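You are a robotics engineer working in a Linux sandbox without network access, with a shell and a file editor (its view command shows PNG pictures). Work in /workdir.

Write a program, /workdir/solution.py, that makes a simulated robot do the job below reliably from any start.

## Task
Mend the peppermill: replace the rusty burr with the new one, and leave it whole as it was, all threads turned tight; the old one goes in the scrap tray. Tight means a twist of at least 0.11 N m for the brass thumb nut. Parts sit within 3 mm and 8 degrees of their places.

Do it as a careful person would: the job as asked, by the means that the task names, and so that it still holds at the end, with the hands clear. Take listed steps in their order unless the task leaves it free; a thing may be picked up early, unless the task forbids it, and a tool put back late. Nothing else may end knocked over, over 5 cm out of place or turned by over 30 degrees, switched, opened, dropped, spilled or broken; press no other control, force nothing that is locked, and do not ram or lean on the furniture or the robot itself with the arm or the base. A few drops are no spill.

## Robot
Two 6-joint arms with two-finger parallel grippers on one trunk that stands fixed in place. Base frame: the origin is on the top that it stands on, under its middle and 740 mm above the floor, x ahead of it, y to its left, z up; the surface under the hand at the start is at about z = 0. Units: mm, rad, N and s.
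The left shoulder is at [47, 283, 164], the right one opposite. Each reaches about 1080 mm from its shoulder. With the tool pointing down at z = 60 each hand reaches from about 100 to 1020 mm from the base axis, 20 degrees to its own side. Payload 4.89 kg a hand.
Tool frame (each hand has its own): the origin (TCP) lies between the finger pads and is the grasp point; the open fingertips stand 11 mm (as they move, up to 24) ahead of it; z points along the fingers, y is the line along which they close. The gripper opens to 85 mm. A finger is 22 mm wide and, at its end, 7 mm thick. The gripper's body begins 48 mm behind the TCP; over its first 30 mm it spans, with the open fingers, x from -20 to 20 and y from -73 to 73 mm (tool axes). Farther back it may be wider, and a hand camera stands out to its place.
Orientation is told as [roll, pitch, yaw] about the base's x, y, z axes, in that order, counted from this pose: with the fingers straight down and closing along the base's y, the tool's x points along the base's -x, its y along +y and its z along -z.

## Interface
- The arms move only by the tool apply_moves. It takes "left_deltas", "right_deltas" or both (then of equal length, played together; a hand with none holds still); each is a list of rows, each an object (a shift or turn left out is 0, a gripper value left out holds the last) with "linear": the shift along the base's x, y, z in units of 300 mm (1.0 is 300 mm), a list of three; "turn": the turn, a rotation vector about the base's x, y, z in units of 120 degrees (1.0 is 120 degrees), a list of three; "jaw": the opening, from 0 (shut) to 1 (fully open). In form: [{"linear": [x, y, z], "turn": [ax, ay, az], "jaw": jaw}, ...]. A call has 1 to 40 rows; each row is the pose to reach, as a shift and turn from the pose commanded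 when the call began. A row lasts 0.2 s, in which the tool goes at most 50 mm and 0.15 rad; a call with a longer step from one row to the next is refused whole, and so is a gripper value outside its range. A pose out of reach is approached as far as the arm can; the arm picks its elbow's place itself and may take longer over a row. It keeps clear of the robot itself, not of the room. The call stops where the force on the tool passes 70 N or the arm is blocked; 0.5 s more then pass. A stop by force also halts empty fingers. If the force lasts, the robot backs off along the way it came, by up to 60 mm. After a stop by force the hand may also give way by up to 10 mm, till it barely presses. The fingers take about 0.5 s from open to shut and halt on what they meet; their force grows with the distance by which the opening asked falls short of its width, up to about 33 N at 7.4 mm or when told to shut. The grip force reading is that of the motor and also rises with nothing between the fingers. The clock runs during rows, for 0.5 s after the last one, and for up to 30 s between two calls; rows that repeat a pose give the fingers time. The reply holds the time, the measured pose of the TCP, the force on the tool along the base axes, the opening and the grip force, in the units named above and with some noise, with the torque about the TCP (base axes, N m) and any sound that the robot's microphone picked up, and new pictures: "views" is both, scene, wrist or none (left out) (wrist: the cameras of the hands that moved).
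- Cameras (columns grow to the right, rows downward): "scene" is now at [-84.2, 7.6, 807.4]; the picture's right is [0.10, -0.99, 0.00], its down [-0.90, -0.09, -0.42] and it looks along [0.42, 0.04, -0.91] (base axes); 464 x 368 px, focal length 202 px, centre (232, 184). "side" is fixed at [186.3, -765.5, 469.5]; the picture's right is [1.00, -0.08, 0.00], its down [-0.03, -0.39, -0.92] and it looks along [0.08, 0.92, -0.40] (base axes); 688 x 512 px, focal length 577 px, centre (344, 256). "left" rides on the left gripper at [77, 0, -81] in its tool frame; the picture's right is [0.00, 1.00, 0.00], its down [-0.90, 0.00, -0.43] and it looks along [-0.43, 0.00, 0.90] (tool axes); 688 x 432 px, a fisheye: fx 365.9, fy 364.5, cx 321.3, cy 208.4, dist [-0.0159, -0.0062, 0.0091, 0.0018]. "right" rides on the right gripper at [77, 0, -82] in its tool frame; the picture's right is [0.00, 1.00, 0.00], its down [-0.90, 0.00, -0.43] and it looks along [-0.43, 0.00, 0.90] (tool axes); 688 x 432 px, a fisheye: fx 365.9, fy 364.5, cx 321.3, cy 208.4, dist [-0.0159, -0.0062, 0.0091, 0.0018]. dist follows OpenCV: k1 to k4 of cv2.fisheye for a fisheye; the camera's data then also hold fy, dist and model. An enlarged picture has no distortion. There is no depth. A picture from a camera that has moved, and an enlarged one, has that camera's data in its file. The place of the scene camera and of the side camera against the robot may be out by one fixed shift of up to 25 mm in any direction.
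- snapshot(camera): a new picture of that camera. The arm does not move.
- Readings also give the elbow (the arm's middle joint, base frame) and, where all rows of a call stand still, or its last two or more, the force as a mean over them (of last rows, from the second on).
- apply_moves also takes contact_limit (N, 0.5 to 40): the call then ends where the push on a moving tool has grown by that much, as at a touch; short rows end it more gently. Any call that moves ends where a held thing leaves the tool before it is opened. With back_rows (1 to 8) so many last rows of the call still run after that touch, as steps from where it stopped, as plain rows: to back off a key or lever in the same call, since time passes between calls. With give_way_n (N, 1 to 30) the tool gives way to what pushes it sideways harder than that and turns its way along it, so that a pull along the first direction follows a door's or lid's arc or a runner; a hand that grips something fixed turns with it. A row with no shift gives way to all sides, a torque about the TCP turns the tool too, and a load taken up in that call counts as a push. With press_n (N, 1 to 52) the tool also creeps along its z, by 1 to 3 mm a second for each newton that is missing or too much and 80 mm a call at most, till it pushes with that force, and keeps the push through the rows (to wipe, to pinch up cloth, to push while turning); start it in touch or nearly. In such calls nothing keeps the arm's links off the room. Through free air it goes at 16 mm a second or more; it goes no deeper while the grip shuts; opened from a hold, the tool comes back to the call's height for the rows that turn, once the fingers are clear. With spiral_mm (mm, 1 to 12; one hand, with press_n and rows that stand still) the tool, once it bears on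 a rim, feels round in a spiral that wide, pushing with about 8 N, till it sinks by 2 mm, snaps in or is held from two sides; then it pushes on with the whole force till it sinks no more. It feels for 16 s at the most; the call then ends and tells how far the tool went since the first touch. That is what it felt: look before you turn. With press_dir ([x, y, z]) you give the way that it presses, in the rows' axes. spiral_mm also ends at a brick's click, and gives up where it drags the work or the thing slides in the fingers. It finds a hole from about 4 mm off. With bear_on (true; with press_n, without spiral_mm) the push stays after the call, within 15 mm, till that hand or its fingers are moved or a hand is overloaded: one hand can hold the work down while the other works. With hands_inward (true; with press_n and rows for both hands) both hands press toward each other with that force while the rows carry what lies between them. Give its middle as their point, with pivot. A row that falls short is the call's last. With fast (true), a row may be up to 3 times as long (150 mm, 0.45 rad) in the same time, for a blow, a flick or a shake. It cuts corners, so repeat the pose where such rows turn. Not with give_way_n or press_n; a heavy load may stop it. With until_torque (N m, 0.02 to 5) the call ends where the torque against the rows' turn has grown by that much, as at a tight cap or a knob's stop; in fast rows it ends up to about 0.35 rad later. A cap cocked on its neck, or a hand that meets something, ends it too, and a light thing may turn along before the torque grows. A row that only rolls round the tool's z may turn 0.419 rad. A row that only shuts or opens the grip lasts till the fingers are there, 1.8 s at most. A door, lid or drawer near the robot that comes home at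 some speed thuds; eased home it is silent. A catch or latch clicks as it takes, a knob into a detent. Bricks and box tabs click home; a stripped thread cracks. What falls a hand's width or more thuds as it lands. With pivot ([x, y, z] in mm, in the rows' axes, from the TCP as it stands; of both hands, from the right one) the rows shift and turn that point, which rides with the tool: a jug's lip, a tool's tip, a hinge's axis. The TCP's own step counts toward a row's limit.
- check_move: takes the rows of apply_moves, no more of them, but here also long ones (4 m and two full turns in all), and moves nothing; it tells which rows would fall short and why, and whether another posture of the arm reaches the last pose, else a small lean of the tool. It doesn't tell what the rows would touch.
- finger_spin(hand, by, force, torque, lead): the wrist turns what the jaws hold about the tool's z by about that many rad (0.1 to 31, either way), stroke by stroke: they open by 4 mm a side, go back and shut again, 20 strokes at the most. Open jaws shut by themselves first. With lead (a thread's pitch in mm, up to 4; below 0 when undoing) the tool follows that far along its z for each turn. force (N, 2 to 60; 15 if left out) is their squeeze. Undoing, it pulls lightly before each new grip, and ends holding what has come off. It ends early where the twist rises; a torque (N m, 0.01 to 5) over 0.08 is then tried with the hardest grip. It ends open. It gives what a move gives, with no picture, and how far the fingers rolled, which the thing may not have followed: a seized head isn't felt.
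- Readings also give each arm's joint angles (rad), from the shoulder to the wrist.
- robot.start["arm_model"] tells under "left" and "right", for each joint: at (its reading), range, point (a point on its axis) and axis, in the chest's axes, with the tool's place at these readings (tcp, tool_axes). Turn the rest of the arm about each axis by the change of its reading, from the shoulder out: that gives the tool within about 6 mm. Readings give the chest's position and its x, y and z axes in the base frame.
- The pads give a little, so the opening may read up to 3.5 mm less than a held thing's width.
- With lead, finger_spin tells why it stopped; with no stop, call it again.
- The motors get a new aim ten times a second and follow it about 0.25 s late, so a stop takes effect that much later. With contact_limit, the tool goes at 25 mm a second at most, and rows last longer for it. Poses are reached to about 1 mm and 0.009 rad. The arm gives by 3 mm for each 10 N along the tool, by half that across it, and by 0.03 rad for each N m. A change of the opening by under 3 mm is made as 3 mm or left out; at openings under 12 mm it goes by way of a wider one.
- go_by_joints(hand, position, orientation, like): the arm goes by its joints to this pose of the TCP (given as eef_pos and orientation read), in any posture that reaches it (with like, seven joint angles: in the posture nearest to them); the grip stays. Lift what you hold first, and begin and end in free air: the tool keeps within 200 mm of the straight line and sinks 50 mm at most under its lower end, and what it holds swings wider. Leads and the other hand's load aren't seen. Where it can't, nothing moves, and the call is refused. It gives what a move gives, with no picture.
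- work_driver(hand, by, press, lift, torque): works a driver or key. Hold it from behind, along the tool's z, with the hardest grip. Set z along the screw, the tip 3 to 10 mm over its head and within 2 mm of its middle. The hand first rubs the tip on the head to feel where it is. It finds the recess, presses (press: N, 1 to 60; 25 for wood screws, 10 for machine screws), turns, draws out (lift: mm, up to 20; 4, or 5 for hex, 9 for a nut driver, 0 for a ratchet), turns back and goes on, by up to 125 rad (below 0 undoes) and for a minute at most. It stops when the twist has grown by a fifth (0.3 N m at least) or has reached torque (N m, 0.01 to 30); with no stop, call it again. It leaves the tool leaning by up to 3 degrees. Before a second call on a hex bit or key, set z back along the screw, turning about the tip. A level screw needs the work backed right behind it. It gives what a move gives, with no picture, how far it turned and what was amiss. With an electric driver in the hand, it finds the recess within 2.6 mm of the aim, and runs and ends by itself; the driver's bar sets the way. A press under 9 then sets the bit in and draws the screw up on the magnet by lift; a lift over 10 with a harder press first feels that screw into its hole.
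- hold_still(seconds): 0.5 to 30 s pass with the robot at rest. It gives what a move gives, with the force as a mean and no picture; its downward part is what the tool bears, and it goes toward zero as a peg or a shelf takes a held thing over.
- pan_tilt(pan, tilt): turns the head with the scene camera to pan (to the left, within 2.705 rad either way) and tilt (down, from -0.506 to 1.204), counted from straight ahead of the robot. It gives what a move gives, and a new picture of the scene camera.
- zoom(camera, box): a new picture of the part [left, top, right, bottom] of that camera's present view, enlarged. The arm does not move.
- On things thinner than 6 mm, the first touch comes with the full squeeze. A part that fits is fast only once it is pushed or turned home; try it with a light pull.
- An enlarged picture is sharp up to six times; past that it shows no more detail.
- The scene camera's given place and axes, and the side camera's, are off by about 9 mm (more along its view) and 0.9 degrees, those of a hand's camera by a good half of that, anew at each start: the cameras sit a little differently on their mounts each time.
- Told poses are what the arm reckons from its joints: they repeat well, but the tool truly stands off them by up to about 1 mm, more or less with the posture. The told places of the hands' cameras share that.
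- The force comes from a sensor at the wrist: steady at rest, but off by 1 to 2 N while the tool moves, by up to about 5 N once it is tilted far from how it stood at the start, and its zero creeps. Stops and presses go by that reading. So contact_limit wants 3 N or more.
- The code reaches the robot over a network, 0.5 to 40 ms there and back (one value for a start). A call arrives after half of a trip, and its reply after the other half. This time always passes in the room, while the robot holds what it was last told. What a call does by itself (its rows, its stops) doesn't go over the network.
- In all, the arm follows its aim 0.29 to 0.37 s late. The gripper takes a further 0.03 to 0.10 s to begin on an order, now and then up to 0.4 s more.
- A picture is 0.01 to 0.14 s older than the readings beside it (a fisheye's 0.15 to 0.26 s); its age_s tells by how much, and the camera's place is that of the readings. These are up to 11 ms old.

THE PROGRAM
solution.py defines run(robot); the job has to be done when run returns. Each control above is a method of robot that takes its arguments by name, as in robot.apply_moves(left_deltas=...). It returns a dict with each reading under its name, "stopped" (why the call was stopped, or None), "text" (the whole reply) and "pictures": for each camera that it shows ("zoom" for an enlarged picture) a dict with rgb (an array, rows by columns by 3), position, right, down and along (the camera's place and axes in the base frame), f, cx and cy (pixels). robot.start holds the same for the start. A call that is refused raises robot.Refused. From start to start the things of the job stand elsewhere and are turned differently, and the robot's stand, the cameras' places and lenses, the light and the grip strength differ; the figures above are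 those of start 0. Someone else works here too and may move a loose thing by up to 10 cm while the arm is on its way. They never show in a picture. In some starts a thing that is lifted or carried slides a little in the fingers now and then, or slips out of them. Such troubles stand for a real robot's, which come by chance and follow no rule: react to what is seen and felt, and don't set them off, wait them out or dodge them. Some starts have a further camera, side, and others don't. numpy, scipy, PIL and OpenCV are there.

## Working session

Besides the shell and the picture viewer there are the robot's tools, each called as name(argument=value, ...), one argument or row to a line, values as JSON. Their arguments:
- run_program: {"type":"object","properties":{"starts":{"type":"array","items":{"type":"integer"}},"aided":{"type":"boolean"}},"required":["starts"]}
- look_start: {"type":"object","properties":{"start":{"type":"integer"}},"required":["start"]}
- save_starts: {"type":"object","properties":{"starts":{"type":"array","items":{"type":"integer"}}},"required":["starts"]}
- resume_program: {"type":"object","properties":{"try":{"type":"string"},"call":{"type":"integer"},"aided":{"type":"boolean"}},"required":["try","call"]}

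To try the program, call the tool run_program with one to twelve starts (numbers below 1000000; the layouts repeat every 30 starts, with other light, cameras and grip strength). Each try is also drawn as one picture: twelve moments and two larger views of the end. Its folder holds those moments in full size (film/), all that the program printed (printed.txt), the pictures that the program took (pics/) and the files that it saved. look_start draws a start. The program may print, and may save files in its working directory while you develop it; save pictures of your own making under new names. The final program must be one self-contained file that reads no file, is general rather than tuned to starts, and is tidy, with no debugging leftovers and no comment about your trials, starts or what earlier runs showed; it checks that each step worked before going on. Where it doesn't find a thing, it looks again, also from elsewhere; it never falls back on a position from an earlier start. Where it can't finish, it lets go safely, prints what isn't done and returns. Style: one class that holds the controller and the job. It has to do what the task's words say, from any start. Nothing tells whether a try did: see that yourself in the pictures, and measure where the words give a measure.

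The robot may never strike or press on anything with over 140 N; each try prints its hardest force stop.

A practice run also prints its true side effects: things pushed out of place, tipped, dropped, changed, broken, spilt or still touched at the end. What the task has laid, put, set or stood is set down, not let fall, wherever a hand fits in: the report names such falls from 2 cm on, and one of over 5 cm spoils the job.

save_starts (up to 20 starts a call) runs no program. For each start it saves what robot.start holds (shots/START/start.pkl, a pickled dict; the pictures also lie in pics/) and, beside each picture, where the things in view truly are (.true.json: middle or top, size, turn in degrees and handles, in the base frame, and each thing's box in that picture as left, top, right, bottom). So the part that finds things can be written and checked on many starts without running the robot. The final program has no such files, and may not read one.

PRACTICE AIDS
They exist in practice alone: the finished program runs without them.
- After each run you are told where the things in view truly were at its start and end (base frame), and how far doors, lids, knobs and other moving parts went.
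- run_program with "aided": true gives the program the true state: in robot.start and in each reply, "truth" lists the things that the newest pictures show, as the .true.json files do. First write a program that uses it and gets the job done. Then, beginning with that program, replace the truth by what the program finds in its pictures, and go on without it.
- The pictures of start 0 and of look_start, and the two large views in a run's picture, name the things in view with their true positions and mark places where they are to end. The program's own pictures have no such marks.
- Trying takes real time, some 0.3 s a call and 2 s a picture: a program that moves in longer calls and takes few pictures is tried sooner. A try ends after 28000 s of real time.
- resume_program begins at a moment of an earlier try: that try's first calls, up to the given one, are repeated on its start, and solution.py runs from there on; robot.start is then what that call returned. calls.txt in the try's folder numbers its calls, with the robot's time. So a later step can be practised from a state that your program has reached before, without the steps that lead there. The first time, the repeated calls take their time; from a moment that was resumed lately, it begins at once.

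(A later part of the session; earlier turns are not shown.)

```bash
cd /workdir && sed -n 420,900p main.py
```

```text
            if self.aim[2, 3] > CARRY - 25 or self.approach(at_height(self.aim, CARRY)):
                return
            inward = TABLE_MIDDLE - self.aim[:2, 3]
            self.feel(frame(*8 * inward / norm(inward)) @ self.aim)
        raise InterruptedError("the arm is hemmed in")

    def settle(self, goal, tolerance=0.35):
        """Comes at the goal anew from above till the hand stands right over it."""
        for _ in range(5):
            if norm((self.hand - goal)[:2, 3]) < tolerance:
                return
            self.follow(np.array([raised(goal, 3), goal]))

    def jaws(self, gap):
        self.command([{"jaw": min(gap / 85, 1)}], self.aim)

    def twist(self, angle, rise=0.0, rate=0.4, **options):
        """Rolls the upright hand about its own axis."""
        shares = np.linspace(0, 1, int(np.ceil(abs(angle) / rate)) + 1)[1:]
        rows = [row([0, 0, rise * share], [0, 0, angle * share]) for share in shares]
        return self.command(rows, self.aim @ frame(z=rise, yaw=angle), **options)

    def is_clear(self, poses, gap, margin, ignore=()):
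        """Whether the hand, its wrist and what it holds keep off the known things at these poses."""
        points = place(poses, fill(fingers(gap) + GRIPPER_BODY)).reshape(-1, 3)
        wrist = np.vstack([wrist_joints(pose) for pose in poses])
        if wrist[:, 2].min() < WRIST_RADIUS + 20:
            return False
        if self.held:
            points = np.r_[points, place(poses @ self.grip, OUTLINE[self.held][::3, :3]).reshape(-1, 3)]
        return not any(within(place(inv(pose), body), SOLIDS[name], room).any()
                       for name, pose in self.resting().items() if name not in ignore
                       for body, room in ((points, margin), (wrist, WRIST_RADIUS + 2 * margin)))

    def route(self, goal):
        """Up, across at the lowest height that is clear, and down."""
        for z in (CARRY, 280, 340, SURVEY):
            up, over = at_height(self.aim, max(z, self.aim[2, 3])), at_height(goal, max(z, goal[2, 3]))
            if self.is_clear(path(up, over, 20), 85, 12):
                break
        return up, over, goal

    def travel(self, goal):
        up, over, _ = self.route(goal)
        self.move(up, over, at_height(goal, max(goal[2, 3], CARRY - 20)))
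        if goal[2, 3] < CARRY - 21:
            self.lower(goal)

    def look_from(self, x, y, z):
        self.approach(*self.route(frame(x, y, z, neutral_yaw(frame(x, y)))))

    def can_reach(self, goal):
        up, over, _ = self.route(goal)
        across = path(up, over, 300)
        poses = np.concatenate([[up], across[::-4][::-1], path(over, goal, 50)])
        return "every row" in self.robot.check_move(right_deltas=self.rows(poses))["text"]

    def choose(self, options, gap, ignore=()):
        """The first of these hand poses that can be lowered into, or None."""
        for margin in (10, 3):
            for hand in options:
                if abs(wrap(heading(hand) - neutral_yaw(hand))) > 2.9:
                    continue
                descent = frame(z=np.arange(0, 200, 15)) @ hand
                if self.is_clear(descent, gap, margin, ignore) and self.can_reach(hand):
                    return hand
        return None

    # Pictures

    @staticmethod
    def view(picture):
        camera = np.eye(4)
        camera[:3] = np.transpose([picture[key] for key in ("right", "down", "along", "position")])
        image = cv2.GaussianBlur(np.log(np.asarray(picture["rgb"], np.float32) + 14), (0, 0), 1)
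        return {"camera": camera, "image": image, "size": np.array(image.shape[1::-1]), "directions": {},
                "focal": np.array([picture["f"], picture.get("fy", picture["f"])]),
                "centre": np.array([picture["cx"], picture["cy"]]),
                "fisheye": picture["dist"] if picture.get("model") == "fisheye" else None}

    def note(self, picture):
        return dict(self.view(picture), hand=self.hand, gap=self.gap)

    def snapshot(self):
        self.rest()
        return self.note(self.robot.snapshot(camera="right")["pictures"]["right"])

    def zoom(self, name, pose, margin):
        """An enlarged picture of a thing at this pose and of so many mm around it."""
        self.rest()
        points = place(pose, OUTLINE[name][::3, :3])
        points = (points[:, None] + grid([-margin, margin], [-margin, margin], [0])).reshape(-1, 3)
        pixels = self.project(dict(self.lens, camera=self.hand @ self.camera_on_hand), points)
        low, high, size = pixels.min(0), pixels.max(0), self.lens["size"]
        half = int(np.clip((high - low).max() / 2, 60, size.min() / 2))
        u, v = np.clip((low + high) / 2, half, size - half).astype(int).tolist()
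        reply = self.robot.zoom(camera="right", box=[u - half, v - half, u + half, v + half])
        return self.note(reply["pictures"]["zoom"])

    def project(self, picture, points, mount=None):
        camera = picture["camera"] @ (self.mount if mount is None else mount)
        local = (points - camera[:3, 3]) @ camera[:3, :3]
        if picture["fisheye"] is None:
            factor = 1 / np.maximum(local[..., 2], 1)
        else:
            radius = np.hypot(local[..., 0], local[..., 1]) + 1e-9
            angle = np.arctan2(radius, local[..., 2])
            factor = angle * np.polyval([*picture["fisheye"][::-1], 1], angle ** 2) / radius
        return picture["centre"] + picture["focal"] * local[..., :2] * factor[..., None]

    def edges_in(self, picture, poses, outline, mount=None):
        """The pixels of outline points, and the outline's normals there."""
        pixels = self.project(picture, place(poses, outline[:, :3]), mount)
        along = self.project(picture, place(poses, outline[:, :3] + 0.1 * outline[:, 3:6]), mount) - pixels
        return pixels, along[..., ::-1] * [1, -1] / (norm(along, axis=-1, keepdims=True) + 1e-9)

    @staticmethod
    def in_frame(picture, pixels):
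        return ((pixels > 3) & (pixels < picture["size"] - 4)).all(-1)

    @staticmethod
    def pixels_per_mm(picture, pose):
        return picture["focal"][0] / norm((picture["camera"] - pose)[:3, 3])

    def resting(self):
        return {name: pose for name, pose in self.things.items() if name != self.held and name not in self.lost}

    def visible(self, picture, name, poses):
        """The points of a thing's outline that nothing hides, with the things at these poses."""
        scene = {**self.resting(), **({self.held: picture["hand"] @ self.grip} if self.held else {}), **poses}
        pose = scene.pop(name)
        blockers = [(scene[other], SOLIDS[other]) for other in scene
                    if other in FACE or other == MILL if norm((scene[other] - pose)[:2, 3]) < 150]
        outline = showing(name, pose, (picture["camera"] @ self.mount)[:3, 3],
                          blockers + [(picture["hand"], fingers(picture["gap"]))])
        return outline[self.in_frame(picture, self.project(picture, place(pose, outline[:, :3])))]

    def colour_matches(self, name, picture, points):
        """Which of the points show the colour of this thing."""
        pixels = self.project(picture, points)
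        red, green, blue = np.moveaxis(sample(picture["image"], pixels) - self.table_colour, -1, 0)
        (red0, red1), (blue0, blue1) = COLOUR[name]
        return ((red0 < red - green) & (red - green < red1) & (blue0 < blue - green) & (blue - green < blue1)
                & self.in_frame(picture, pixels))

    @staticmethod
    def alignment(picture, pixels, normals, blur):
        """At each pixel, from -1 to 1, how squarely the picture's edges cross the normal."""
        if blur not in picture["directions"]:
            dx, dy = (cv2.Sobel(picture["image"], cv2.CV_32F, *order) / 8 for order in ((1, 0), (0, 1)))
            xx, yy, xy = (dx * dx).sum(2), (dy * dy).sum(2), (dx * dy).sum(2)
            doubled = np.dstack([xx - yy, 2 * xy]) / (xx + yy + 0.04 ** 2)[..., None]
            picture["directions"][blur] = cv2.GaussianBlur(doubled, (0, 0), blur)
        field, nx, ny = sample(picture["directions"][blur], pixels), normals[..., 0], normals[..., 1]
        return field[..., 0] * (nx * nx - ny * ny) + field[..., 1] * 2 * nx * ny

    def agreement(self, picture, outline, poses, blur):
        """For each pose, how well the picture's edges, blurred by so many mm, run along the outline."""
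        blur = round(max(blur * self.pixels_per_mm(picture, poses[len(poses) // 2]), 1))
        scores = []
        for first in range(0, len(poses), 2000):
            pixels, normals = self.edges_in(picture, poses[first:first + 2000], outline)
            along = self.alignment(picture, pixels, normals, blur) * self.in_frame(picture, pixels)
            scores.append(along.sum(1) / max(len(outline), 1))
        return np.concatenate(scores)

    def sweep(self, picture, poses, about, shifts, blur):
        """Tries the things, as one body, at these shifts in the frame about.

        Returns the few best shifts that differ from each other, and the best score.
        """
        pieces = []
        for name, pose in poses.items():
            outline, local = self.visible(picture, name, poses), inv(about) @ pose
            pieces.append(np.c_[place(local, outline[:, :3]), outline[:, 3:6] @ local[:3, :3].T])
        outline = np.vstack(pieces)
        shifts = np.pad(shifts, ((0, 0), (0, 6 - shifts.shape[1])))
        scores = self.agreement(picture, outline[::len(outline) // 130 + 1], about @ frame(*shifts.T), blur)
        best, left = [], shifts[np.argsort(-scores)]
        while len(left) and len(best) < 4:
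            best.append(left[0])
            left = left[norm((left - left[0]) * [1, 1, 1, 15, 15, 15], axis=1) > 2.5 * blur]
        return best, scores.max()

    def nearest_edges(self, picture, pixels, normals, reach):
        """How far along each normal the best edge within reach lies, in pixels, and a weight for it."""
        steps = np.arange(-np.ceil(reach) - 1.5, np.ceil(reach) + 2)
        probes = pixels[:, None] + steps[:, None] * normals[:, None]
        beside = normals[:, None, ::-1] * [-1.5, 1.5]
        profile = sum(sample(picture["image"], probes + side * beside) for side in (-1, 0, 1)) / 3
        slope, offsets = norm(np.diff(profile, axis=1), axis=2), steps[1:-2] + 0.5
        before, here, after = slope[:, :-2], slope[:, 1:-1], slope[:, 2:]
        peaks = np.where((here >= before) & (here >= after), here, 0)
        best = np.arange(len(pixels)), np.argmax(np.sqrt(peaks) * np.exp(-(offsets / reach) ** 2), axis=1)
        bend = np.minimum(before[best] - 2 * here[best] + after[best], -1e-6)
        fraction = np.clip((before[best] - after[best]) / bend / 2, -0.5, 0.5)
        distance = offsets[best[1]] + fraction
        is_line = self.alignment(picture, pixels + distance[:, None] * normals, normals, 2) > 0.15
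        return distance, np.minimum(peaks[best] / 0.06, 1) ** 2 * is_line

    def adjust(self, pictures, scene, spread, values, reaches=(1.2, 0.8, 0.5, 0.4)):
        """Draws outlines onto the pictures' edges.

        scene(values) gives the camera's mount and the things' poses; spread tells how far from zero
        each value is likely to be. Returns the values and, for the worst picture, the share of
        outline points that lie on an edge.
        """
        for reach in reaches:
            mount, poses = scene(values)
            nudged = [scene(values + 1e-3 * nudge) for nudge in np.diag(spread)]
            slopes, errors, weights, sources = [], [], [], []
            for index, picture in enumerate(pictures):
                for name, pose in poses.items():
                    outline, scale = self.visible(picture, name, poses), self.pixels_per_mm(picture, pose)
                    pixels, normals = self.edges_in(picture, pose, outline, mount)
                    offsets, weight = self.nearest_edges(picture, pixels, normals, max(reach * scale, 2.5))
                    moved = [self.project(picture, place(other[name], outline[:, :3]), other_mount)
                             for other_mount, other in nudged]
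                    slopes.append(((np.array(moved) - pixels) * normals).sum(2).T / (1e-3 * scale))
                    errors.append(offsets / scale)
                    weights.append(weight)
                    sources.append(np.full(len(outline), index))
            slopes, errors, weights, sources = map(np.concatenate, (slopes, errors, weights, sources))
            change = np.zeros(len(values))
            for _ in range(4):
                trust = 3 * weights / (1 + ((errors - slopes @ change) / (reach / 2)) ** 2) ** 2
                change = np.linalg.solve(slopes.T @ (slopes * trust[:, None]) + np.eye(len(values)),
                                         slopes.T @ (trust * errors) - values / spread)
            values = values + change * spread
        on_edge = weights * (abs(errors - slopes @ change) < 0.3)
        return values, min(on_edge[sources == index].sum() / max((sources == index).sum(), 40)
                           for index in range(len(pictures)))

    def match(self, picture, name, pose, about, shifts, blur, spread):
        """The pose of one thing, searched for by shifts in the frame about, and how well it fits."""
        def scene(values):
            return self.mount, {name: about @ frame(*values) @ inv(about) @ pose}

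        starts = [np.zeros(6)] + self.sweep(picture, {name: pose}, about, shifts, blur)[0]
        fits = [self.adjust([picture], scene, np.array(spread, float), start) for start in starts]
        values, quality = max(fits, key=lambda fit: fit[1] - 0.005 * norm(fit[0] / spread))
        return scene(values)[1][name], quality

    # Finding things

    def on_shaft(self, name):
        foot = (inv(self.things[MILL]) @ self.things[name])[:3, 3]
        return name in self.resting() and norm(foot[:2]) < 7 and foot[2] > 55

    def is_seated(self, name):
        seat = NUT_LOOSE if name == NUT else SEAT[name]
        return self.on_shaft(name) and (self.things[name] - self.things[MILL])[2, 3] < seat + 3.2

    def whole_mill(self):
        return {name: pose for name, pose in self.resting().items()
                if name == MILL or name in SEAT and self.on_shaft(name)}

    def skew(self, pose):
        """The angle from the mill's x axis, either way along it, to that of a part."""
        return wrap(2 * heading(inv(self.things[MILL]) @ pose)) / 2

    def shift_mill(self, motion):
        self.things.update({name: motion @ pose for name, pose in self.whole_mill().items()})

    def take_overview(self, x):
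        pictures = []
        for y in (-250, 0, 230):
            self.approach(*self.route(frame(x, y, SURVEY)))
            pictures.append(self.snapshot())
        ground = grid(np.arange(100, 450, 10), np.arange(-400, 400, 10), [0])
        self.table_colour = np.median(sample(pictures[1]["image"], self.project(pictures[1], ground)), axis=0)
        return pictures

    def find_tray(self, name, pictures):
        """A patch of the tray's colour and size, seen from as nearly above as may be."""
        xs, ys = np.arange(0, 640, 2), np.arange(-620, 620, 2)
        best = 30
        for picture in pictures:
            mask = self.colour_matches(name, picture, grid(xs, ys, [TRAY_RIM[name] * 0.8]))
            mask = cv2.morphologyEx(mask.reshape(len(xs), -1).astype(np.uint8), cv2.MORPH_OPEN, np.ones((3, 3)))
            for contour in cv2.findContours(mask, cv2.RETR_EXTERNAL, cv2.CHAIN_APPROX_SIMPLE)[0]:
                corners = cv2.boxPoints(cv2.minAreaRect(contour))[:, ::-1] * 2 + [xs[0], ys[0]]
                short, long = sorted(np.diff(corners[:3], axis=0), key=norm)
                middle = corners.mean(0)
                error = abs(norm(short) - 109) + abs(norm(long) - 129) + norm(middle - picture["camera"][:2, 3]) / 40
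                if error < best:
                    best, self.things[name] = error, frame(*middle, 0, np.arctan2(short[1], short[0]))
        return best < 30

    def find_leaflet(self, pictures):
        trials = frame(*grid(np.arange(280, 620, 8), span(300, 8), [0], span(0.3, 0.05)).T)
        for blur in (6, 2):
            scores = sum(self.agreement(picture, OUTLINE[LEAFLET][::2], trials, blur) for picture in pictures)
            self.things[LEAFLET] = trials[scores.argmax()]
            trials = self.things[LEAFLET] @ frame(*grid(span(16, 2), span(16, 2), [0], span(0.06, 0.01)).T)

    def find_mill(self, pictures):
        """Looks closely where two views agree on brass at the mill's height, till the mill is seen there."""
        xs, ys = np.arange(100, 600, 4), np.arange(-400, 400, 4)
        cells = grid(xs, ys, [SEAT[CRANK] - 5 if self.on_shaft(HOPPER) else RING_TOP])
        brass = [cv2.GaussianBlur(self.colour_matches(HOPPER, picture, cells).reshape(len(xs), -1).astype(np.float32),
                                  (0, 0), 5).ravel() for picture in pictures]
        evidence = np.sort(brass, axis=0)[-2]
        stack = {name: frame(z=pose[2, 3]) for name, pose in self.whole_mill().items()}
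        last = self.things[MILL]
        yaws = heading(last) + TWELFTHS[:12 if CRANK in stack else 3]  # without the crank, all sides look alike
        self.things = {name: pose for name, pose in self.things.items() if name not in stack}
        for name, pose in self.resting().items():
            evidence[within(place(inv(pose), cells * [1, 1, 0]), SOLIDS[name], 35)] = -1
        for _ in range(3):
            spot = frame(*cells[evidence.argmax(), :2])
            evidence[norm(cells[:, :2] - spot[:2, 3], axis=1) < 50] = -1
            self.look_from(*spot[:2, 3], 290)
            picture = self.zoom(MILL, spot, 45)
            coarse = grid(span(27, 3), span(27, 3), [0], span(0.3, 0.1))
            fine = grid(span(4, 1), span(4, 1), span(16, 4), span(0.08, 0.04))
            fits = []
            for pose in spot @ frame(yaw=yaws):
                for shifts, blur in ((coarse, 2.5), (fine, 1)):
                    poses = {name: pose @ seat for name, seat in stack.items()}
                    best, score = self.sweep(picture, poses, pose, shifts, blur)
                    pose = pose @ frame(*best[0])
                fits.append((score, pose))
            score, pose = max(fits, key=lambda fit: fit[0])
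            found = score > 0.25
            if found:
                break
        self.things.update({name: at_height(pose if found else last, 0) @ seat for name, seat in stack.items()})
        return found

    def survey(self):
        """Finds the mill, the trays and the leaflet, from further places if need be."""
        pictures = []
        for x in (230, 360, 170):
            latest = self.take_overview(x)
            pictures += latest
            self.find_leaflet(latest)
            self.find_tray(SPARES, pictures)
            if self.find_tray(SCRAP, pictures) and self.find_mill(latest):
                self.overview = pictures
                return
        raise RuntimeError("the mill or the scrap tray was not found")

    def calibrate(self):
        """Learns how the camera sits on the hand from five views of the mill; tells if they agree."""
        mill, pictures, equations, offsets = self.things[MILL], [], [], []
        for side, z, turn in ((70, 280, 0), (-70, 280, 0), (0, 200, 0), (0, 200, 2), (0, 200, -2)):
            goal = frame(*mill[:2, 3], z, neutral_yaw(mill) + turn) @ frame(y=side)
            (self.travel if side else self.move)(goal)
            picture = self.zoom(MILL, raised(mill, 20), 15)
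            shifts = grid(span(21, 1.5), span(21, 1.5), span(16, 4))
            best, _ = self.sweep(picture, self.whole_mill(), mill, shifts, 1)
            pictures.append(picture)
            equations.append(np.c_[-(picture["camera"] @ self.mount)[:3, :3], np.eye(3)[:, :2]])
            offsets.append(mill[:3, :3] @ best[0][:3])
        guess = np.linalg.lstsq(np.vstack(equations), np.concatenate(offsets), rcond=None)[0]
        old_mount, start = self.mount, self.whole_mill()

        def scene(values):
            motion = frame(*values[6:8]) @ mill @ frame(yaw=values[8]) @ inv(mill)
            poses = {name: motion @ pose for name, pose in start.items()}
            for name, (x, y, yaw) in ((HOPPER, values[9:12]), (CRANK, values[12:15])):
                poses[name] = poses[name] @ frame(x, y, 0, yaw)
            return old_mount @ frame(*values[:6]), poses

        spread = np.array([8, 8, 8, 0.01, 0.01, 0.01, 20, 20, 0.1, 0.3, 0.3, 0.02, 0.3, 0.3, 0.02])
        values = np.r_[guess[:3], 0, 0, 0, guess[3:], np.zeros(7)]
        for reaches in ((3, 2, 1.5), (1.2, 0.8, 0.5, 0.4)):
            self.mount = scene(values)[0]
            values, quality = self.adjust(pictures, scene, spread, values, reaches)
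        self.mount, poses = scene(values) if quality > 0.4 else (old_mount, start)
        self.things.update(poses)
        return quality > 0.4

    def see_mill(self):
        """Measures the mill from where the hand is, and returns the picture."""
        mill = self.things[MILL]
        picture = self.zoom(MILL, raised(mill, 20), 12)

        def scene(values):
            poses = {MILL: mill @ frame(*values[:4])}
            if self.is_seated(HOPPER):  # it hides the mill's clearest edges, so its own have to serve
                poses[HOPPER] = poses[MILL] @ frame(*values[4:], SEAT[HOPPER], self.skew(self.things[HOPPER]))
            return self.mount, poses

        unmoved, spread = np.zeros(6), np.array([4, 4, 0.2, 0.04, 0.3, 0.3])
        shifts = grid(span(4, 1), span(4, 1), [0], span(0.04, 0.02))
        starts, _ = self.sweep(picture, scene(unmoved)[1], mill, shifts, 0.7)
        fits = [self.adjust([picture], scene, spread, start) for start in [unmoved] + starts]
        if max(quality for _, quality in fits) < 0.7:
            starts, _ = self.sweep(picture, self.whole_mill(), mill, grid(span(30, 2), span(30, 2)), 1.4)
            fits += [self.adjust([picture], scene, spread, starts[0] + [0, 0, 0, yaw, 0, 0]) for yaw in span(0.4, 0.04)]
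        values, quality = max(fits, key=lambda fit: fit[1] - 0.005 * norm(fit[0] / spread))
        if quality > 0.42:
            self.shift_mill(scene(values)[1][MILL] @ inv(mill))
            return picture
        if not any(self.find_mill(self.take_overview(x)) for x in (230, 360)):
            raise RuntimeError("the mill was not found again")
        raise InterruptedError("the mill had moved")

    def is_part(self, name, picture, pose, quality):
        """A close fit will do, except for the burrs, which differ only in colour."""
        if quality > 0.72 and name not in (OLD_BURR, NEW_BURR):
            return True
        face = place(pose, (FACE if is_upright(pose) else CORE)[name][:, :3])
        return quality > 0.42 and self.colour_matches(name, picture, face).mean() > 0.35

    def see_on_shaft(self, name, picture):
        """Looks for a part at any height on the shaft."""
        seat, turn = raised(self.things[MILL], SEAT[name]), {HOPPER: np.pi / 2, CRANK: 0.18}.get(name, 0.01)
        pitches = [-0.08, -0.04, 0] if name == CRANK else [0]
        for heights in (np.arange(0, 8), np.arange(8, STUD_TOP - SEAT[name] + 2)):
            shifts = grid([0], [0], heights, span(turn, 0.06), pitches)
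            pose, quality = self.match(picture, name, seat, seat, shifts, 0.6, (0.4, 0.4, 30, turn, 0.05, 0.02))
            if self.is_part(name, picture, pose, quality):
                self.things[name] = pose
                self.lost.pop(name, None)
                return True
        return False

    def see_resting(self, name, guesses, reach, needed=0):
        """Looks for a part within so many mm of these poses; returns the pose that fits best, or None."""
        picture = self.zoom(name, guesses[0], reach + 3)
        fits = []
        for guess in guesses:
            turn = min(reach / 35, 0.25) if has_heading(name, guess) else 0.01
            shifts = grid(span(reach, 1), span(reach, 1), [0], span(turn, 0.04))
            spread = (reach, reach, 0.4, turn, 0.002 if is_upright(guess) else 0.02, 0.002)
            fits.append(self.match(picture, name, guess, footing(name, guess), shifts, 0.7, spread))
        pose, quality = max(fits, key=lambda fit: fit[1])
        return pose if quality > needed and self.is_part(name, picture, pose, quality) else None

    def measure_grip(self, slide=14):
        """Measures how the held part sits between the fingers."""
        name = self.held
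        picture = self.zoom(name, self.hand @ self.grip, 4 + slide / 2)
        pose, pads = self.hand @ self.grip, self.hand @ frame(z=-12)
        turn = 0.12 if name in (CRANK, HOPPER) else 0.01
        shifts = grid(span(4, 1), [0], np.arange(-slide, 6), span(turn, 0.04), span(0.25, 0.05))
        pose, quality = self.match(picture, name, pose, pads, shifts, 0.7, (1, 0.3, 5, turn, 0.06, 0.005))
        if quality > 0.5:
            self.grip = inv(self.hand) @ pose
        return quality > 0.5

    def floor_at(self, points):
        """The height of what a part would stand on at these places."""
        z = np.zeros(len(points))
        for name, floor in TRAY_FLOOR.items():
            if name in self.things:
                z[within(place(inv(self.things[name]), points), [box(-55, 55, -65, 65, -99, 999)], 0)] = floor
        z[within(place(inv(self.things[MILL]), points), [block(43, -99, 999)], 0)] = SEAT[HOPPER]
        return z

    def scan(self, name, middle, needed):
        """Looks from above for a part lying any way up around this place; it must fit better than needed."""
        self.look_from(*middle, 290)
        picture = self.snapshot()
        cells = grid(span(170, 2.5), span(170, 2.5), [0]) + [*middle, 0]
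        cells[:, 2] = self.floor_at(cells)
        contrast = norm(cv2.morphologyEx(picture["image"], cv2.MORPH_GRADIENT, np.ones((3, 3))), axis=2)
        busy = cv2.GaussianBlur(contrast, (0, 0), 5)
        cells = cells[sample(busy, self.project(picture, cells + [0, 0, HEIGHT[name] * 0.7])) > 0.12]
        for other, pose in self.resting().items():
            cells = cells[~within(place(inv(pose), cells + [0, 0, 4]), SOLIDS[other], 10 if other in SEAT else 2)]
        if not len(cells):
            return False
        ways, eye = ways_to_lie(name, heading(self.lost[name])), np.array([0, 0, picture["camera"][2, 3]])
        outlines = [showing(name, way, eye) for way in ways]
        scores = np.array([self.agreement(picture, outline[::len(outline) // 70 + 1], frame(*cells.T) @ way, 1.2)
                           for way, outline in zip(ways, outlines)])
        for _ in range(4):
            spot = cells[scores.max(0).argmax()]
            near = norm(cells - spot, axis=1) < 20
            guesses = [frame(*cells[near][scores[way, near].argmax()]) @ ways[way]
                       for way in np.argsort(-scores[:, near].max(1))[:20]]
            scores[:, near] = -1
            pose = self.see_resting(name, guesses, 7)
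            if pose is None:
                continue
            close = self.choose([frame(*spot[:2], z, neutral_yaw(frame(*spot)) + turn)
                                 for z in (spot[2] + 120, CARRY, 290) for turn in (0, 1.2, -1.2)], 85)
```

```bash
cd /workdir && sed -n 900,1352p main.py
```

```text
                                 for z in (spot[2] + 120, CARRY, 290) for turn in (0, 1.2, -1.2)], 85)
            if close is not None:
                self.travel(close)
            pose = self.see_resting(name, [pose] + guesses, 7, needed)
            if pose is not None:
                self.things[name] = pose
                del self.lost[name]
                return True
            self.look_from(*middle, 290)
        return False

    def search(self, name):
        """Finds a lost part: on the mill, around the place where it was last, or anywhere on the table."""
        last = self.lost[name][:2, 3]
        self.jaws(85)
        self.rise()
        if norm(last - self.things[MILL][:2, 3]) < 60:
            for turn in (0.6, -0.6):
                mill = self.things[MILL]
                self.travel(frame(*mill[:2, 3], CARRY, neutral_yaw(mill) + turn))
                picture = self.zoom(name, raised(mill, SEAT[name]), 20)
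                if self.see_on_shaft(name, picture) or self.see_on_shaft(name, self.see_mill()):
                    return
        places = sorted(grid([190, 390], [-330, -110, 110, 330]), key=lambda middle: norm(middle - last))
        for needed in (0.55, 0):
            if any(self.scan(name, middle, needed) for middle in [np.maximum(last, [170, -500])] + places):
                return
        raise RuntimeError(f"the {name} was not found")

    # Handling the parts

    @staticmethod
    def opening(name):
        return 85 if name == HOPPER else WIDTH[name] + 17

    @staticmethod
    def grasp_at(tips, lean):
        """The hand's pose over a footing, with the fingertips so high above it."""
        pinch = tips + 5.5 * np.cos(lean) + 11 * abs(np.sin(lean))
        return frame(z=pinch, pitch=lean) @ frame(z=TIPS - 5.5)

    def proper_grasps(self, name, pose):
        """Poses of the hand, best first: as upright as can be, or so as to stand a fallen part up."""
        if name == CRANK or abs(pose[2, 2]) < 0.8:
            turns = [0, np.pi]
        else:
            turns = [0, np.pi, 1.57, -1.57, 0.8, -0.8, 2.4, -2.4] if name == HOPPER else BETWEEN_FLUTES
        level, tips, leans = footing(name, pose), TIPS_ABOVE_FOOT[name], LEANS
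        if not is_upright(pose):
            tips, leans = min(tips, 9), LEANS + (-0.5, 0.7)
        hands = [level @ frame(yaw=turn) @ self.grasp_at(tips, lean) for lean in leans for turn in turns]
        if not is_upright(pose):
            hands.sort(key=lambda hand: -(righting(name, inv(hand) @ pose) @ inv(hand) @ pose)[2, 2].round(2))
        return hands

    def makeshift_grasps(self, name, pose):
        """Poses of the hand that serve only to take a part out of a tight spot."""
        level = footing(name, pose)
        spots = place(pose, np.array([PINCH[name]] + [HUB] * (name == CRANK)))
        return [frame(x, y, level[2, 3], heading(level) + turn) @ self.grasp_at(tips, lean)
                for tips in (4, 12) for lean in LEANS for turn in TWELFTHS for x, y, _ in spots]

    def plan_grasp(self, name):
        """The hand's pose in the frame of the part's footing."""
        pose, on_shaft = self.things[name], self.on_shaft(name)
        touched = self.whole_mill() if on_shaft else [name]
        hand = self.choose(self.proper_grasps(name, pose), self.opening(name), touched)
        if hand is None and not on_shaft:
            hand = self.choose(self.makeshift_grasps(name, pose), self.opening(name))
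        if hand is None:
            self.lost[name] = pose
            raise InterruptedError(f"the hand cannot get at the {name}")
        return inv(footing(name, pose)) @ hand

    def locate(self, name, reach=6):
        """Measures a part that should be close to its known place; returns its footing."""
        pose = self.things[name]
        if self.on_shaft(name):
            missing = not self.see_on_shaft(name, self.see_mill())
        else:
            seen = self.see_resting(name, [pose], reach)
            self.things[name] = pose if seen is None else seen
            missing = seen is None and is_upright(pose)
        if missing:
            self.lost[name] = pose
            raise InterruptedError(f"the {name} is not where it was")
        return footing(name, self.things[name])

    def pick(self, name):
        if name == NUT and self.on_shaft(NUT):
            return self.unscrew()
        self.jaws(self.opening(name))
        self.rise()
        grasp, on_shaft = self.plan_grasp(name), self.on_shaft(name)
        pose = self.things[name]
        hover = CARRY - 20 if on_shaft else bounds(name, pose)[1][2] + TIPS + 14
        self.travel(at_height(footing(name, pose) @ grasp, hover))
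        hand = self.locate(name, 12) @ grasp
        self.move(at_height(hand, hover))
        self.lower(hand)
        self.settle(hand, 0.5)
        if not on_shaft:
            hand = self.locate(name, 3) @ grasp
            if norm((self.hand - hand)[:3, 3]) > 1:
                self.feel(hand)
        self.close_on(name)
        gripped = self.aim
        if self.feel(raised(gripped, 75 if on_shaft else 40), step=8, force=7):
            self.feel(gripped)
            self.let_go(-np.inf)
            self.lost[name] = self.things[name]
            raise InterruptedError(f"the {name} did not come up freely")

    def close_on(self, name):
        pose, on_shaft = self.things[name], self.on_shaft(name)
        self.jaws(0)
        if not (self.jaws_fit(name) if on_shaft else 8 < self.gap < self.opening(name) - 5):
            self.jaws(self.opening(name))
            self.lost[name] = pose
            raise InterruptedError(f"the fingers missed the {name}")
        self.held, self.held_width, self.grip = name, self.gap, inv(self.hand) @ pose
        off_centre = (inv(self.hand) @ raised(footing(name, pose), 8))[1, 3]
        self.grip[1, 3] -= off_centre * (abs(off_centre) < 9)

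    def jaws_fit(self, name):
        return -3.5 < self.gap - WIDTH[name] < 2.2

    def holds_properly(self):
        return is_upright(self.grip) and norm(self.grip[:2, 3]) < 25 and self.jaws_fit(self.held)

    def let_go(self, floor):
        """Opens the fingers, clear of the surface at this height, and leaves the part where it is."""
        lowest = place(self.hand, fill(fingers(self.opening(self.held))))[:, 2].min()
        if lowest < floor + 0.7:
            self.move(raised(self.aim, floor + 1 - lowest))
        name, self.held = self.held, None
        self.things[name] = self.hand @ self.grip
        self.jaws(self.opening(name))

    def holding_at(self, target):
        """The hand's pose that puts the held part at the target."""
        return target @ inv(self.grip)

    def set_down(self, targets):
        """Puts the held part at the first of these poses that the hand can get to."""
        name, stands_for_sure = self.held, self.holds_properly()
        for target in targets:
            if self.choose([self.holding_at(target)], self.opening(name), [SCRAP] * (name == OLD_BURR)) is not None:
                break
        else:
            raise RuntimeError(f"the hand cannot get to a place for the {name}")
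        self.shunned.append((target[:2, 3], 0))  # till the place has proved to be free
        self.travel(raised(self.holding_at(target), 50))
        measured = self.measure_grip()
        hand = self.holding_at(target)
        if measured:
            self.lower(raised(hand, 8))
        self.feel(raised(hand, -4), step=2, force=3)
        floor = self.floor_at(target[None, :3, 3])[0]
        self.let_go(floor)
        self.shunned.pop()
        self.things[name] = frame(*self.things[name][:2, 3], floor, heading(self.things[name]))
        if not stands_for_sure:
            self.lost[name] = self.things[name]
        self.approach(self.aim @ frame(z=HEIGHT[name] + 12), step=15)
        if stands_for_sure:
            self.locate(name)

    def free_spots(self, enough):
        """Places on the bare table, best first: with up to so much room round them, and near the mill."""
        cells = grid(np.arange(110, 520, 10), np.arange(-420, 330, 10), [2])
        room = np.minimum(LEANING_REACH - norm(cells[:, :2] - ARM_AXIS, axis=1), enough)
        for name, pose in self.resting().items():
            for margin in range(enough + 30, -10, -5):
                near = within(place(inv(pose), cells), SOLIDS[name], margin)
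                room[near] = np.minimum(room[near], margin - 25 * (name == MILL))
        for middle, radius in self.shunned:
            room = np.minimum(room, norm(cells[:, :2] - middle, axis=1) - radius)
        bare = np.zeros(len(cells), bool)
        for picture in self.overview:
            pixels = self.project(picture, cells)
            shade = sample(picture["image"], pixels) - self.table_colour
            bare |= self.in_frame(picture, pixels) & (np.ptp(shade, axis=1) < 0.25) & (shade[:, 1] > -0.7)
        merit = 8 * room - norm(cells[:, :2] - self.things[MILL][:2, 3], axis=1) - 1000 * ~bare
        spots, left = [], cells[np.argsort(-merit), :2]
        while len(spots) < 24:
            spots.append(frame(*left[0]))
            left = left[norm(left - left[0], axis=1) > 35]
        return spots

    def ways_to_put(self, name, spot):
        """Turns for the held part: upright if it can be, else with its top toward the arm for the next grasp."""
        if is_upright(self.grip):
            return frame(yaw=heading(self.things[MILL]) + np.array([0, -0.8, 0.8]))
        yaws = neutral_yaw(spot) + np.array([0, -1.2, 1.2, -2.3, 2.3])
        turns = frame(yaw=yaws) @ righting(name, self.grip) @ self.grip
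        if is_upright(turns[0]):
            return turns
        return sorted(turns, key=lambda turn: turn[:2, 2] @ (spot[:2, 3] - ARM_AXIS))[:3]

    def park(self, name):
        """Puts the held part down on a free spot of the table."""
        spots = self.free_spots(85 if is_upright(self.grip) else 140)
        as_held = [spot @ lying(name, frame(yaw=neutral_yaw(spot)) @ self.grip) for spot in spots]
        self.set_down([spot @ lying(name, turn) for spot in spots for turn in self.ways_to_put(name, spot)] + as_held)

    def scrap(self, name):
        """Stands the held part in the scrap tray."""
        for _ in range(3):
            before = self.things[SCRAP]
            self.look_from(max(before[0, 3] + 25, 230), before[1, 3] - 20, 280)
            if not self.find_tray(SCRAP, [self.snapshot()]) and not self.find_tray(SCRAP, self.take_overview(230)):
                raise RuntimeError("the scrap tray was not found again")
            if norm((self.things[SCRAP] - before)[:2, 3]) < 20:
                break
        x, y = self.things[SCRAP][:2, 3]
        self.set_down([frame(x + dx, y + dy, TRAY_FLOOR[SCRAP]) @ lying(name, frame(yaw=yaw, pitch=pitch))
                       for pitch in (0, 0.25, -0.25) for dx, dy in ((0, 0), (12, 0), (24, 0), (-15, 15), (0, -20))
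                       for yaw in (1.8, 2.35, 1.05, 3, 0)])

    def held_foot(self):
        """The middle of the held part's foot in the mill's frame."""
        return (inv(self.things[MILL]) @ self.hand @ self.grip)[:3, 3]

    def fit(self, name):
        """Lowers the held part over the shaft, and lets go only once it is down."""
        seat = NUT_LOOSE if name == NUT else SEAT[name]
        turns = {CRANK: [0], HOPPER: [0, np.pi]}.get(name, TWELFTHS)
        for turn in turns:
            hand = self.holding_at(self.things[MILL] @ frame(z=seat, yaw=turn))
            if self.choose([hand], self.opening(name), self.whole_mill()) is not None:
                break
        else:
            self.park(name)
            raise InterruptedError(f"the {name} has to be gripped anew")

        def target(z):
            return self.holding_at(self.things[MILL] @ frame(z=z, yaw=turn))

        self.travel(at_height(target(seat) @ frame(x=45, y=45 * (name == CRANK)), CARRY))
        self.see_mill()
        measured = self.measure_grip()
        if measured:
            self.move(at_height(target(seat), CARRY), step=20)
            self.lower(target(STUD_TOP + 10))
        if not measured or not self.measure_grip():
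            self.park(name)
            raise InterruptedError(f"the {name} sits askew in the fingers")
        self.move(target(STUD_TOP + 4))
        self.settle(target(STUD_TOP + 4))
        self.feel(target(seat - 1.5), step=3, force=3.5)
        self.measure_grip(slide=4)
        for _ in range(3):
            if self.held_foot()[2] < seat + 2.5:
                break
            self.command([{}] * 5, self.aim, press_n=6, spiral_mm=3, press_dir=[0, 0, -1])
            self.measure_grip(slide=4)
        foot = self.held_foot()
        if foot[2] > seat + 2.8 or norm(foot[:2]) > 12:
            self.move(raised(self.aim, STUD_TOP + 25 - foot[2]), step=10)
            raise InterruptedError(f"the {name} did not go down on the shaft")
        skew = self.skew(self.hand @ self.grip)
        if name == HOPPER and abs(skew) > 0.03:
            self.twist(-skew, rate=0.03, until_torque=0.1)
        self.let_go(RING_TOP)
        self.move(at_height(self.aim, CARRY - 20), step=20)
        self.locate(name)

    def is_parked(self, name):
        return is_upright(self.things[name]) and self.things[name][2, 3] < 15

    def is_scrapped(self, name):
        middle = place(inv(self.things[SCRAP]) @ self.things[name], np.array([0, 0, HEIGHT[name] / 2]))
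        return within(middle, [box(-45, 45, -55, 55, 0, 25)], 0).all()

    def is_fitted(self, name):
        return self.is_seated(name) and (name != HOPPER or abs(self.skew(self.things[name])) < 0.08)

    def bring(self, name, deliver, has_arrived):
        """Takes a part from wherever it is to where it belongs."""
        for _ in range(16):
            try:
                if name in self.lost:
                    self.search(name)
                if self.held != name:
                    if has_arrived(name):
                        return
                    self.pick(name)
                (deliver if self.holds_properly() else self.park)(name)
            except InterruptedError as setback:
                print(f"{setback}; trying again")
        raise RuntimeError(f"the {name} could not be brought to its place")

    # The thumb nut

    def grip_nut(self, foot, turn):
        """Shuts the fingers on the nut, with the wrist turned so far from its middle."""
        mill = self.things[MILL]
        hand = frame(*mill[:2, 3], mill[2, 3] + foot + TIPS + 2.5, neutral_yaw(mill) + turn)
        self.jaws(WIDTH[NUT] + 12)
        if norm((self.aim - hand)[:3, 3]) > 5:
            self.move(at_height(hand, CARRY - 20))
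            self.lower(hand)
        else:
            back = neutral_yaw(mill) + wrap(heading(self.aim) - neutral_yaw(mill))
            self.twist(neutral_yaw(mill) + turn - back)
            self.move(hand)
        self.settle(hand, 0.6)
        self.rest()
        unloaded = self.state["right_mean force"][2], self.state["right_moment"][2]
        self.jaws(0)
        if not self.jaws_fit(NUT):
            raise InterruptedError("the fingers missed the nut")
        return unloaded

    def measure_nut(self):
        """Looks at the nut from above; returns its foot's height on the shaft."""
        self.jaws(self.opening(NUT))
        self.travel(at_height(self.things[MILL], CARRY - 20))
        return (self.locate(NUT) - self.things[MILL])[2, 3]

    def nut_comes_off(self, unloaded):
        """Pulls lightly on the gripped nut."""
        start = self.aim
        for lift in (2, 4):
            self.follow(np.array([raised(start, lift)] * 4))
            if self.state["right_mean force"][2] - unloaded < -3:
                self.follow(np.array([start]))
                return False
        return True

    def unscrew(self):
        """Undoes the nut stroke by stroke, and ends holding it."""
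        foot = self.measure_nut()
        for stroke in range(11):
            unloaded, _ = self.grip_nut(min(foot, NUT_LOOSE), -STROKE / 2)
            if stroke or foot < NUT_LOOSE - 0.8:
                self.twist(STROKE, PITCH, until_torque=0.15 if foot > SEAT[NUT] + 2 else 1)
                foot += PITCH * STROKE / (2 * np.pi)
            if foot > NUT_LOOSE - 0.8 and self.nut_comes_off(unloaded):
                self.held, self.held_width, self.grip = NUT, self.gap, frame(z=-TIPS - 2.5)
                self.move(raised(self.aim, 30), step=10)
                return
        raise InterruptedError("the nut did not come off")

    def torque_up(self, foot):
        """Turns the nut on in small steps; returns the most twist felt."""
        _, unloaded = self.grip_nut(foot, 0.5)
        most = 0
        for _ in range(14):
            self.twist(-0.05, rate=0.025)
            most = max(most, self.state["right_moment"][2] - unloaded)
            if most >= TIGHT_AIM:
                break
        return most

    def run_down(self, foot):
        """Screws the nut down till it resists, slowly over the last turns."""
        for _ in range(10):
            self.grip_nut(max(foot, SEAT[NUT]), STROKE / 2)
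            rate = 0.4 if foot > SEAT[NUT] + 2 else 0.08
            for _ in range(2):
                if self.twist(-STROKE / 2, -PITCH / 2, rate, until_torque=0.08):
                    return
            foot -= PITCH * STROKE / (2 * np.pi)

    def crank_is_straight(self):
        seen = self.see_on_shaft(CRANK, self.see_mill())
        return seen and abs(heading(inv(self.things[MILL]) @ self.things[CRANK])) < 0.06

    def straighten_crank(self):
        """Eases the nut, and centres the crank in its play by closing the fingers round its knob."""
        self.grip_nut(SEAT[NUT], 0)
        self.twist(0.5, rate=0.1)
        self.jaws(46)
        knob = self.things[MILL] @ frame(x=-60, z=SEAT[CRANK] + 18 + TIPS)
        self.travel(knob)
        for gap in (36, 29, 23, 46):
            self.jaws(gap)
        self.move(at_height(self.aim, CARRY - 20), step=20)

    def tighten(self):
        """Ends only when the nut is felt to be tight and seen to be down, on a straight crank."""
        twist = 0
        for _ in range(8):
            try:
                self.bring(NUT, self.fit, self.is_fitted)
                foot = self.measure_nut()
                if foot < SEAT[NUT] + 2.5 and twist >= TIGHT_ENOUGH:
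                    if self.crank_is_straight():
                        return
                    self.straighten_crank()
                twist = 0
                self.run_down(foot)
                twist = self.torque_up(SEAT[NUT])
            except InterruptedError as setback:
                print(f"{setback}; trying again")
        raise RuntimeError("the nut did not come tight on a straight crank")

    # The job

    def get_ready(self):
        """Lifts the left arm out of the way, finds the things and calibrates the camera."""
        shift = LEFT_REST - self.state["left_eef_pos"]
        shares = np.linspace(0, 1, int(norm(shift) / 40) + 2)[1:]
        self.state = self.robot.apply_moves(left_deltas=[row(shift * share, LEFT_TURN * share) for share in shares])
        self.move(at_height(self.aim, SURVEY))
        self.things = {MILL: frame(), **{name: frame(z=SEAT[name]) for name in (OLD_BURR, HOPPER, CRANK, NUT)}}
        for _ in range(3):
            self.survey()
            if self.calibrate():
                break
        else:
            raise RuntimeError("the mill was not seen clearly")
        self.find_tray(SPARES, self.overview)
        spares = self.things.get(SPARES, self.things[MILL])
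        self.things[NEW_BURR] = raised(facing(spares, self.things[MILL]), TRAY_FLOOR[SPARES])
        if SPARES not in self.things:
            self.lost[NEW_BURR] = self.things[NEW_BURR]

    def withdraw(self):
        """Puts down what the hand still holds, and lifts the open hand clear."""
        if self.held:
            self.bring(self.held, self.park, self.is_parked)
        self.jaws(self.gap + 17)
        self.rise()
        self.move(at_height(self.aim, max(self.aim[2, 3], 280)))

    def run(self):
        steps = [("find the things", self.get_ready)]
        steps += [(f"take off the {name}", lambda name=name: self.bring(name, self.park, self.is_parked))
                  for name in (NUT, CRANK, HOPPER)]
        steps += [("scrap the rusty burr", lambda: self.bring(OLD_BURR, self.scrap, self.is_scrapped))]
        steps += [(f"fit the {name}", lambda name=name: self.bring(name, self.fit, self.is_fitted))
                  for name in (NEW_BURR, HOPPER, CRANK, NUT)]
        steps += [("tighten the thumb nut", self.tighten)]
        troubles = (RuntimeError, InterruptedError, ValueError, self.robot.Refused)
        for index, (_, step) in enumerate(steps):
            try:
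                step()
            except troubles as reason:
                print(f"Stopped: {reason}. Not done: {', '.join(label for label, _ in steps[index:])}.")
                break
        else:
            print("The mill is mended.")
        try:
            self.withdraw()
        except troubles as reason:
            print(f"The hand is not clear: {reason}.")


def run(robot):
    MillMender(robot).run()
```

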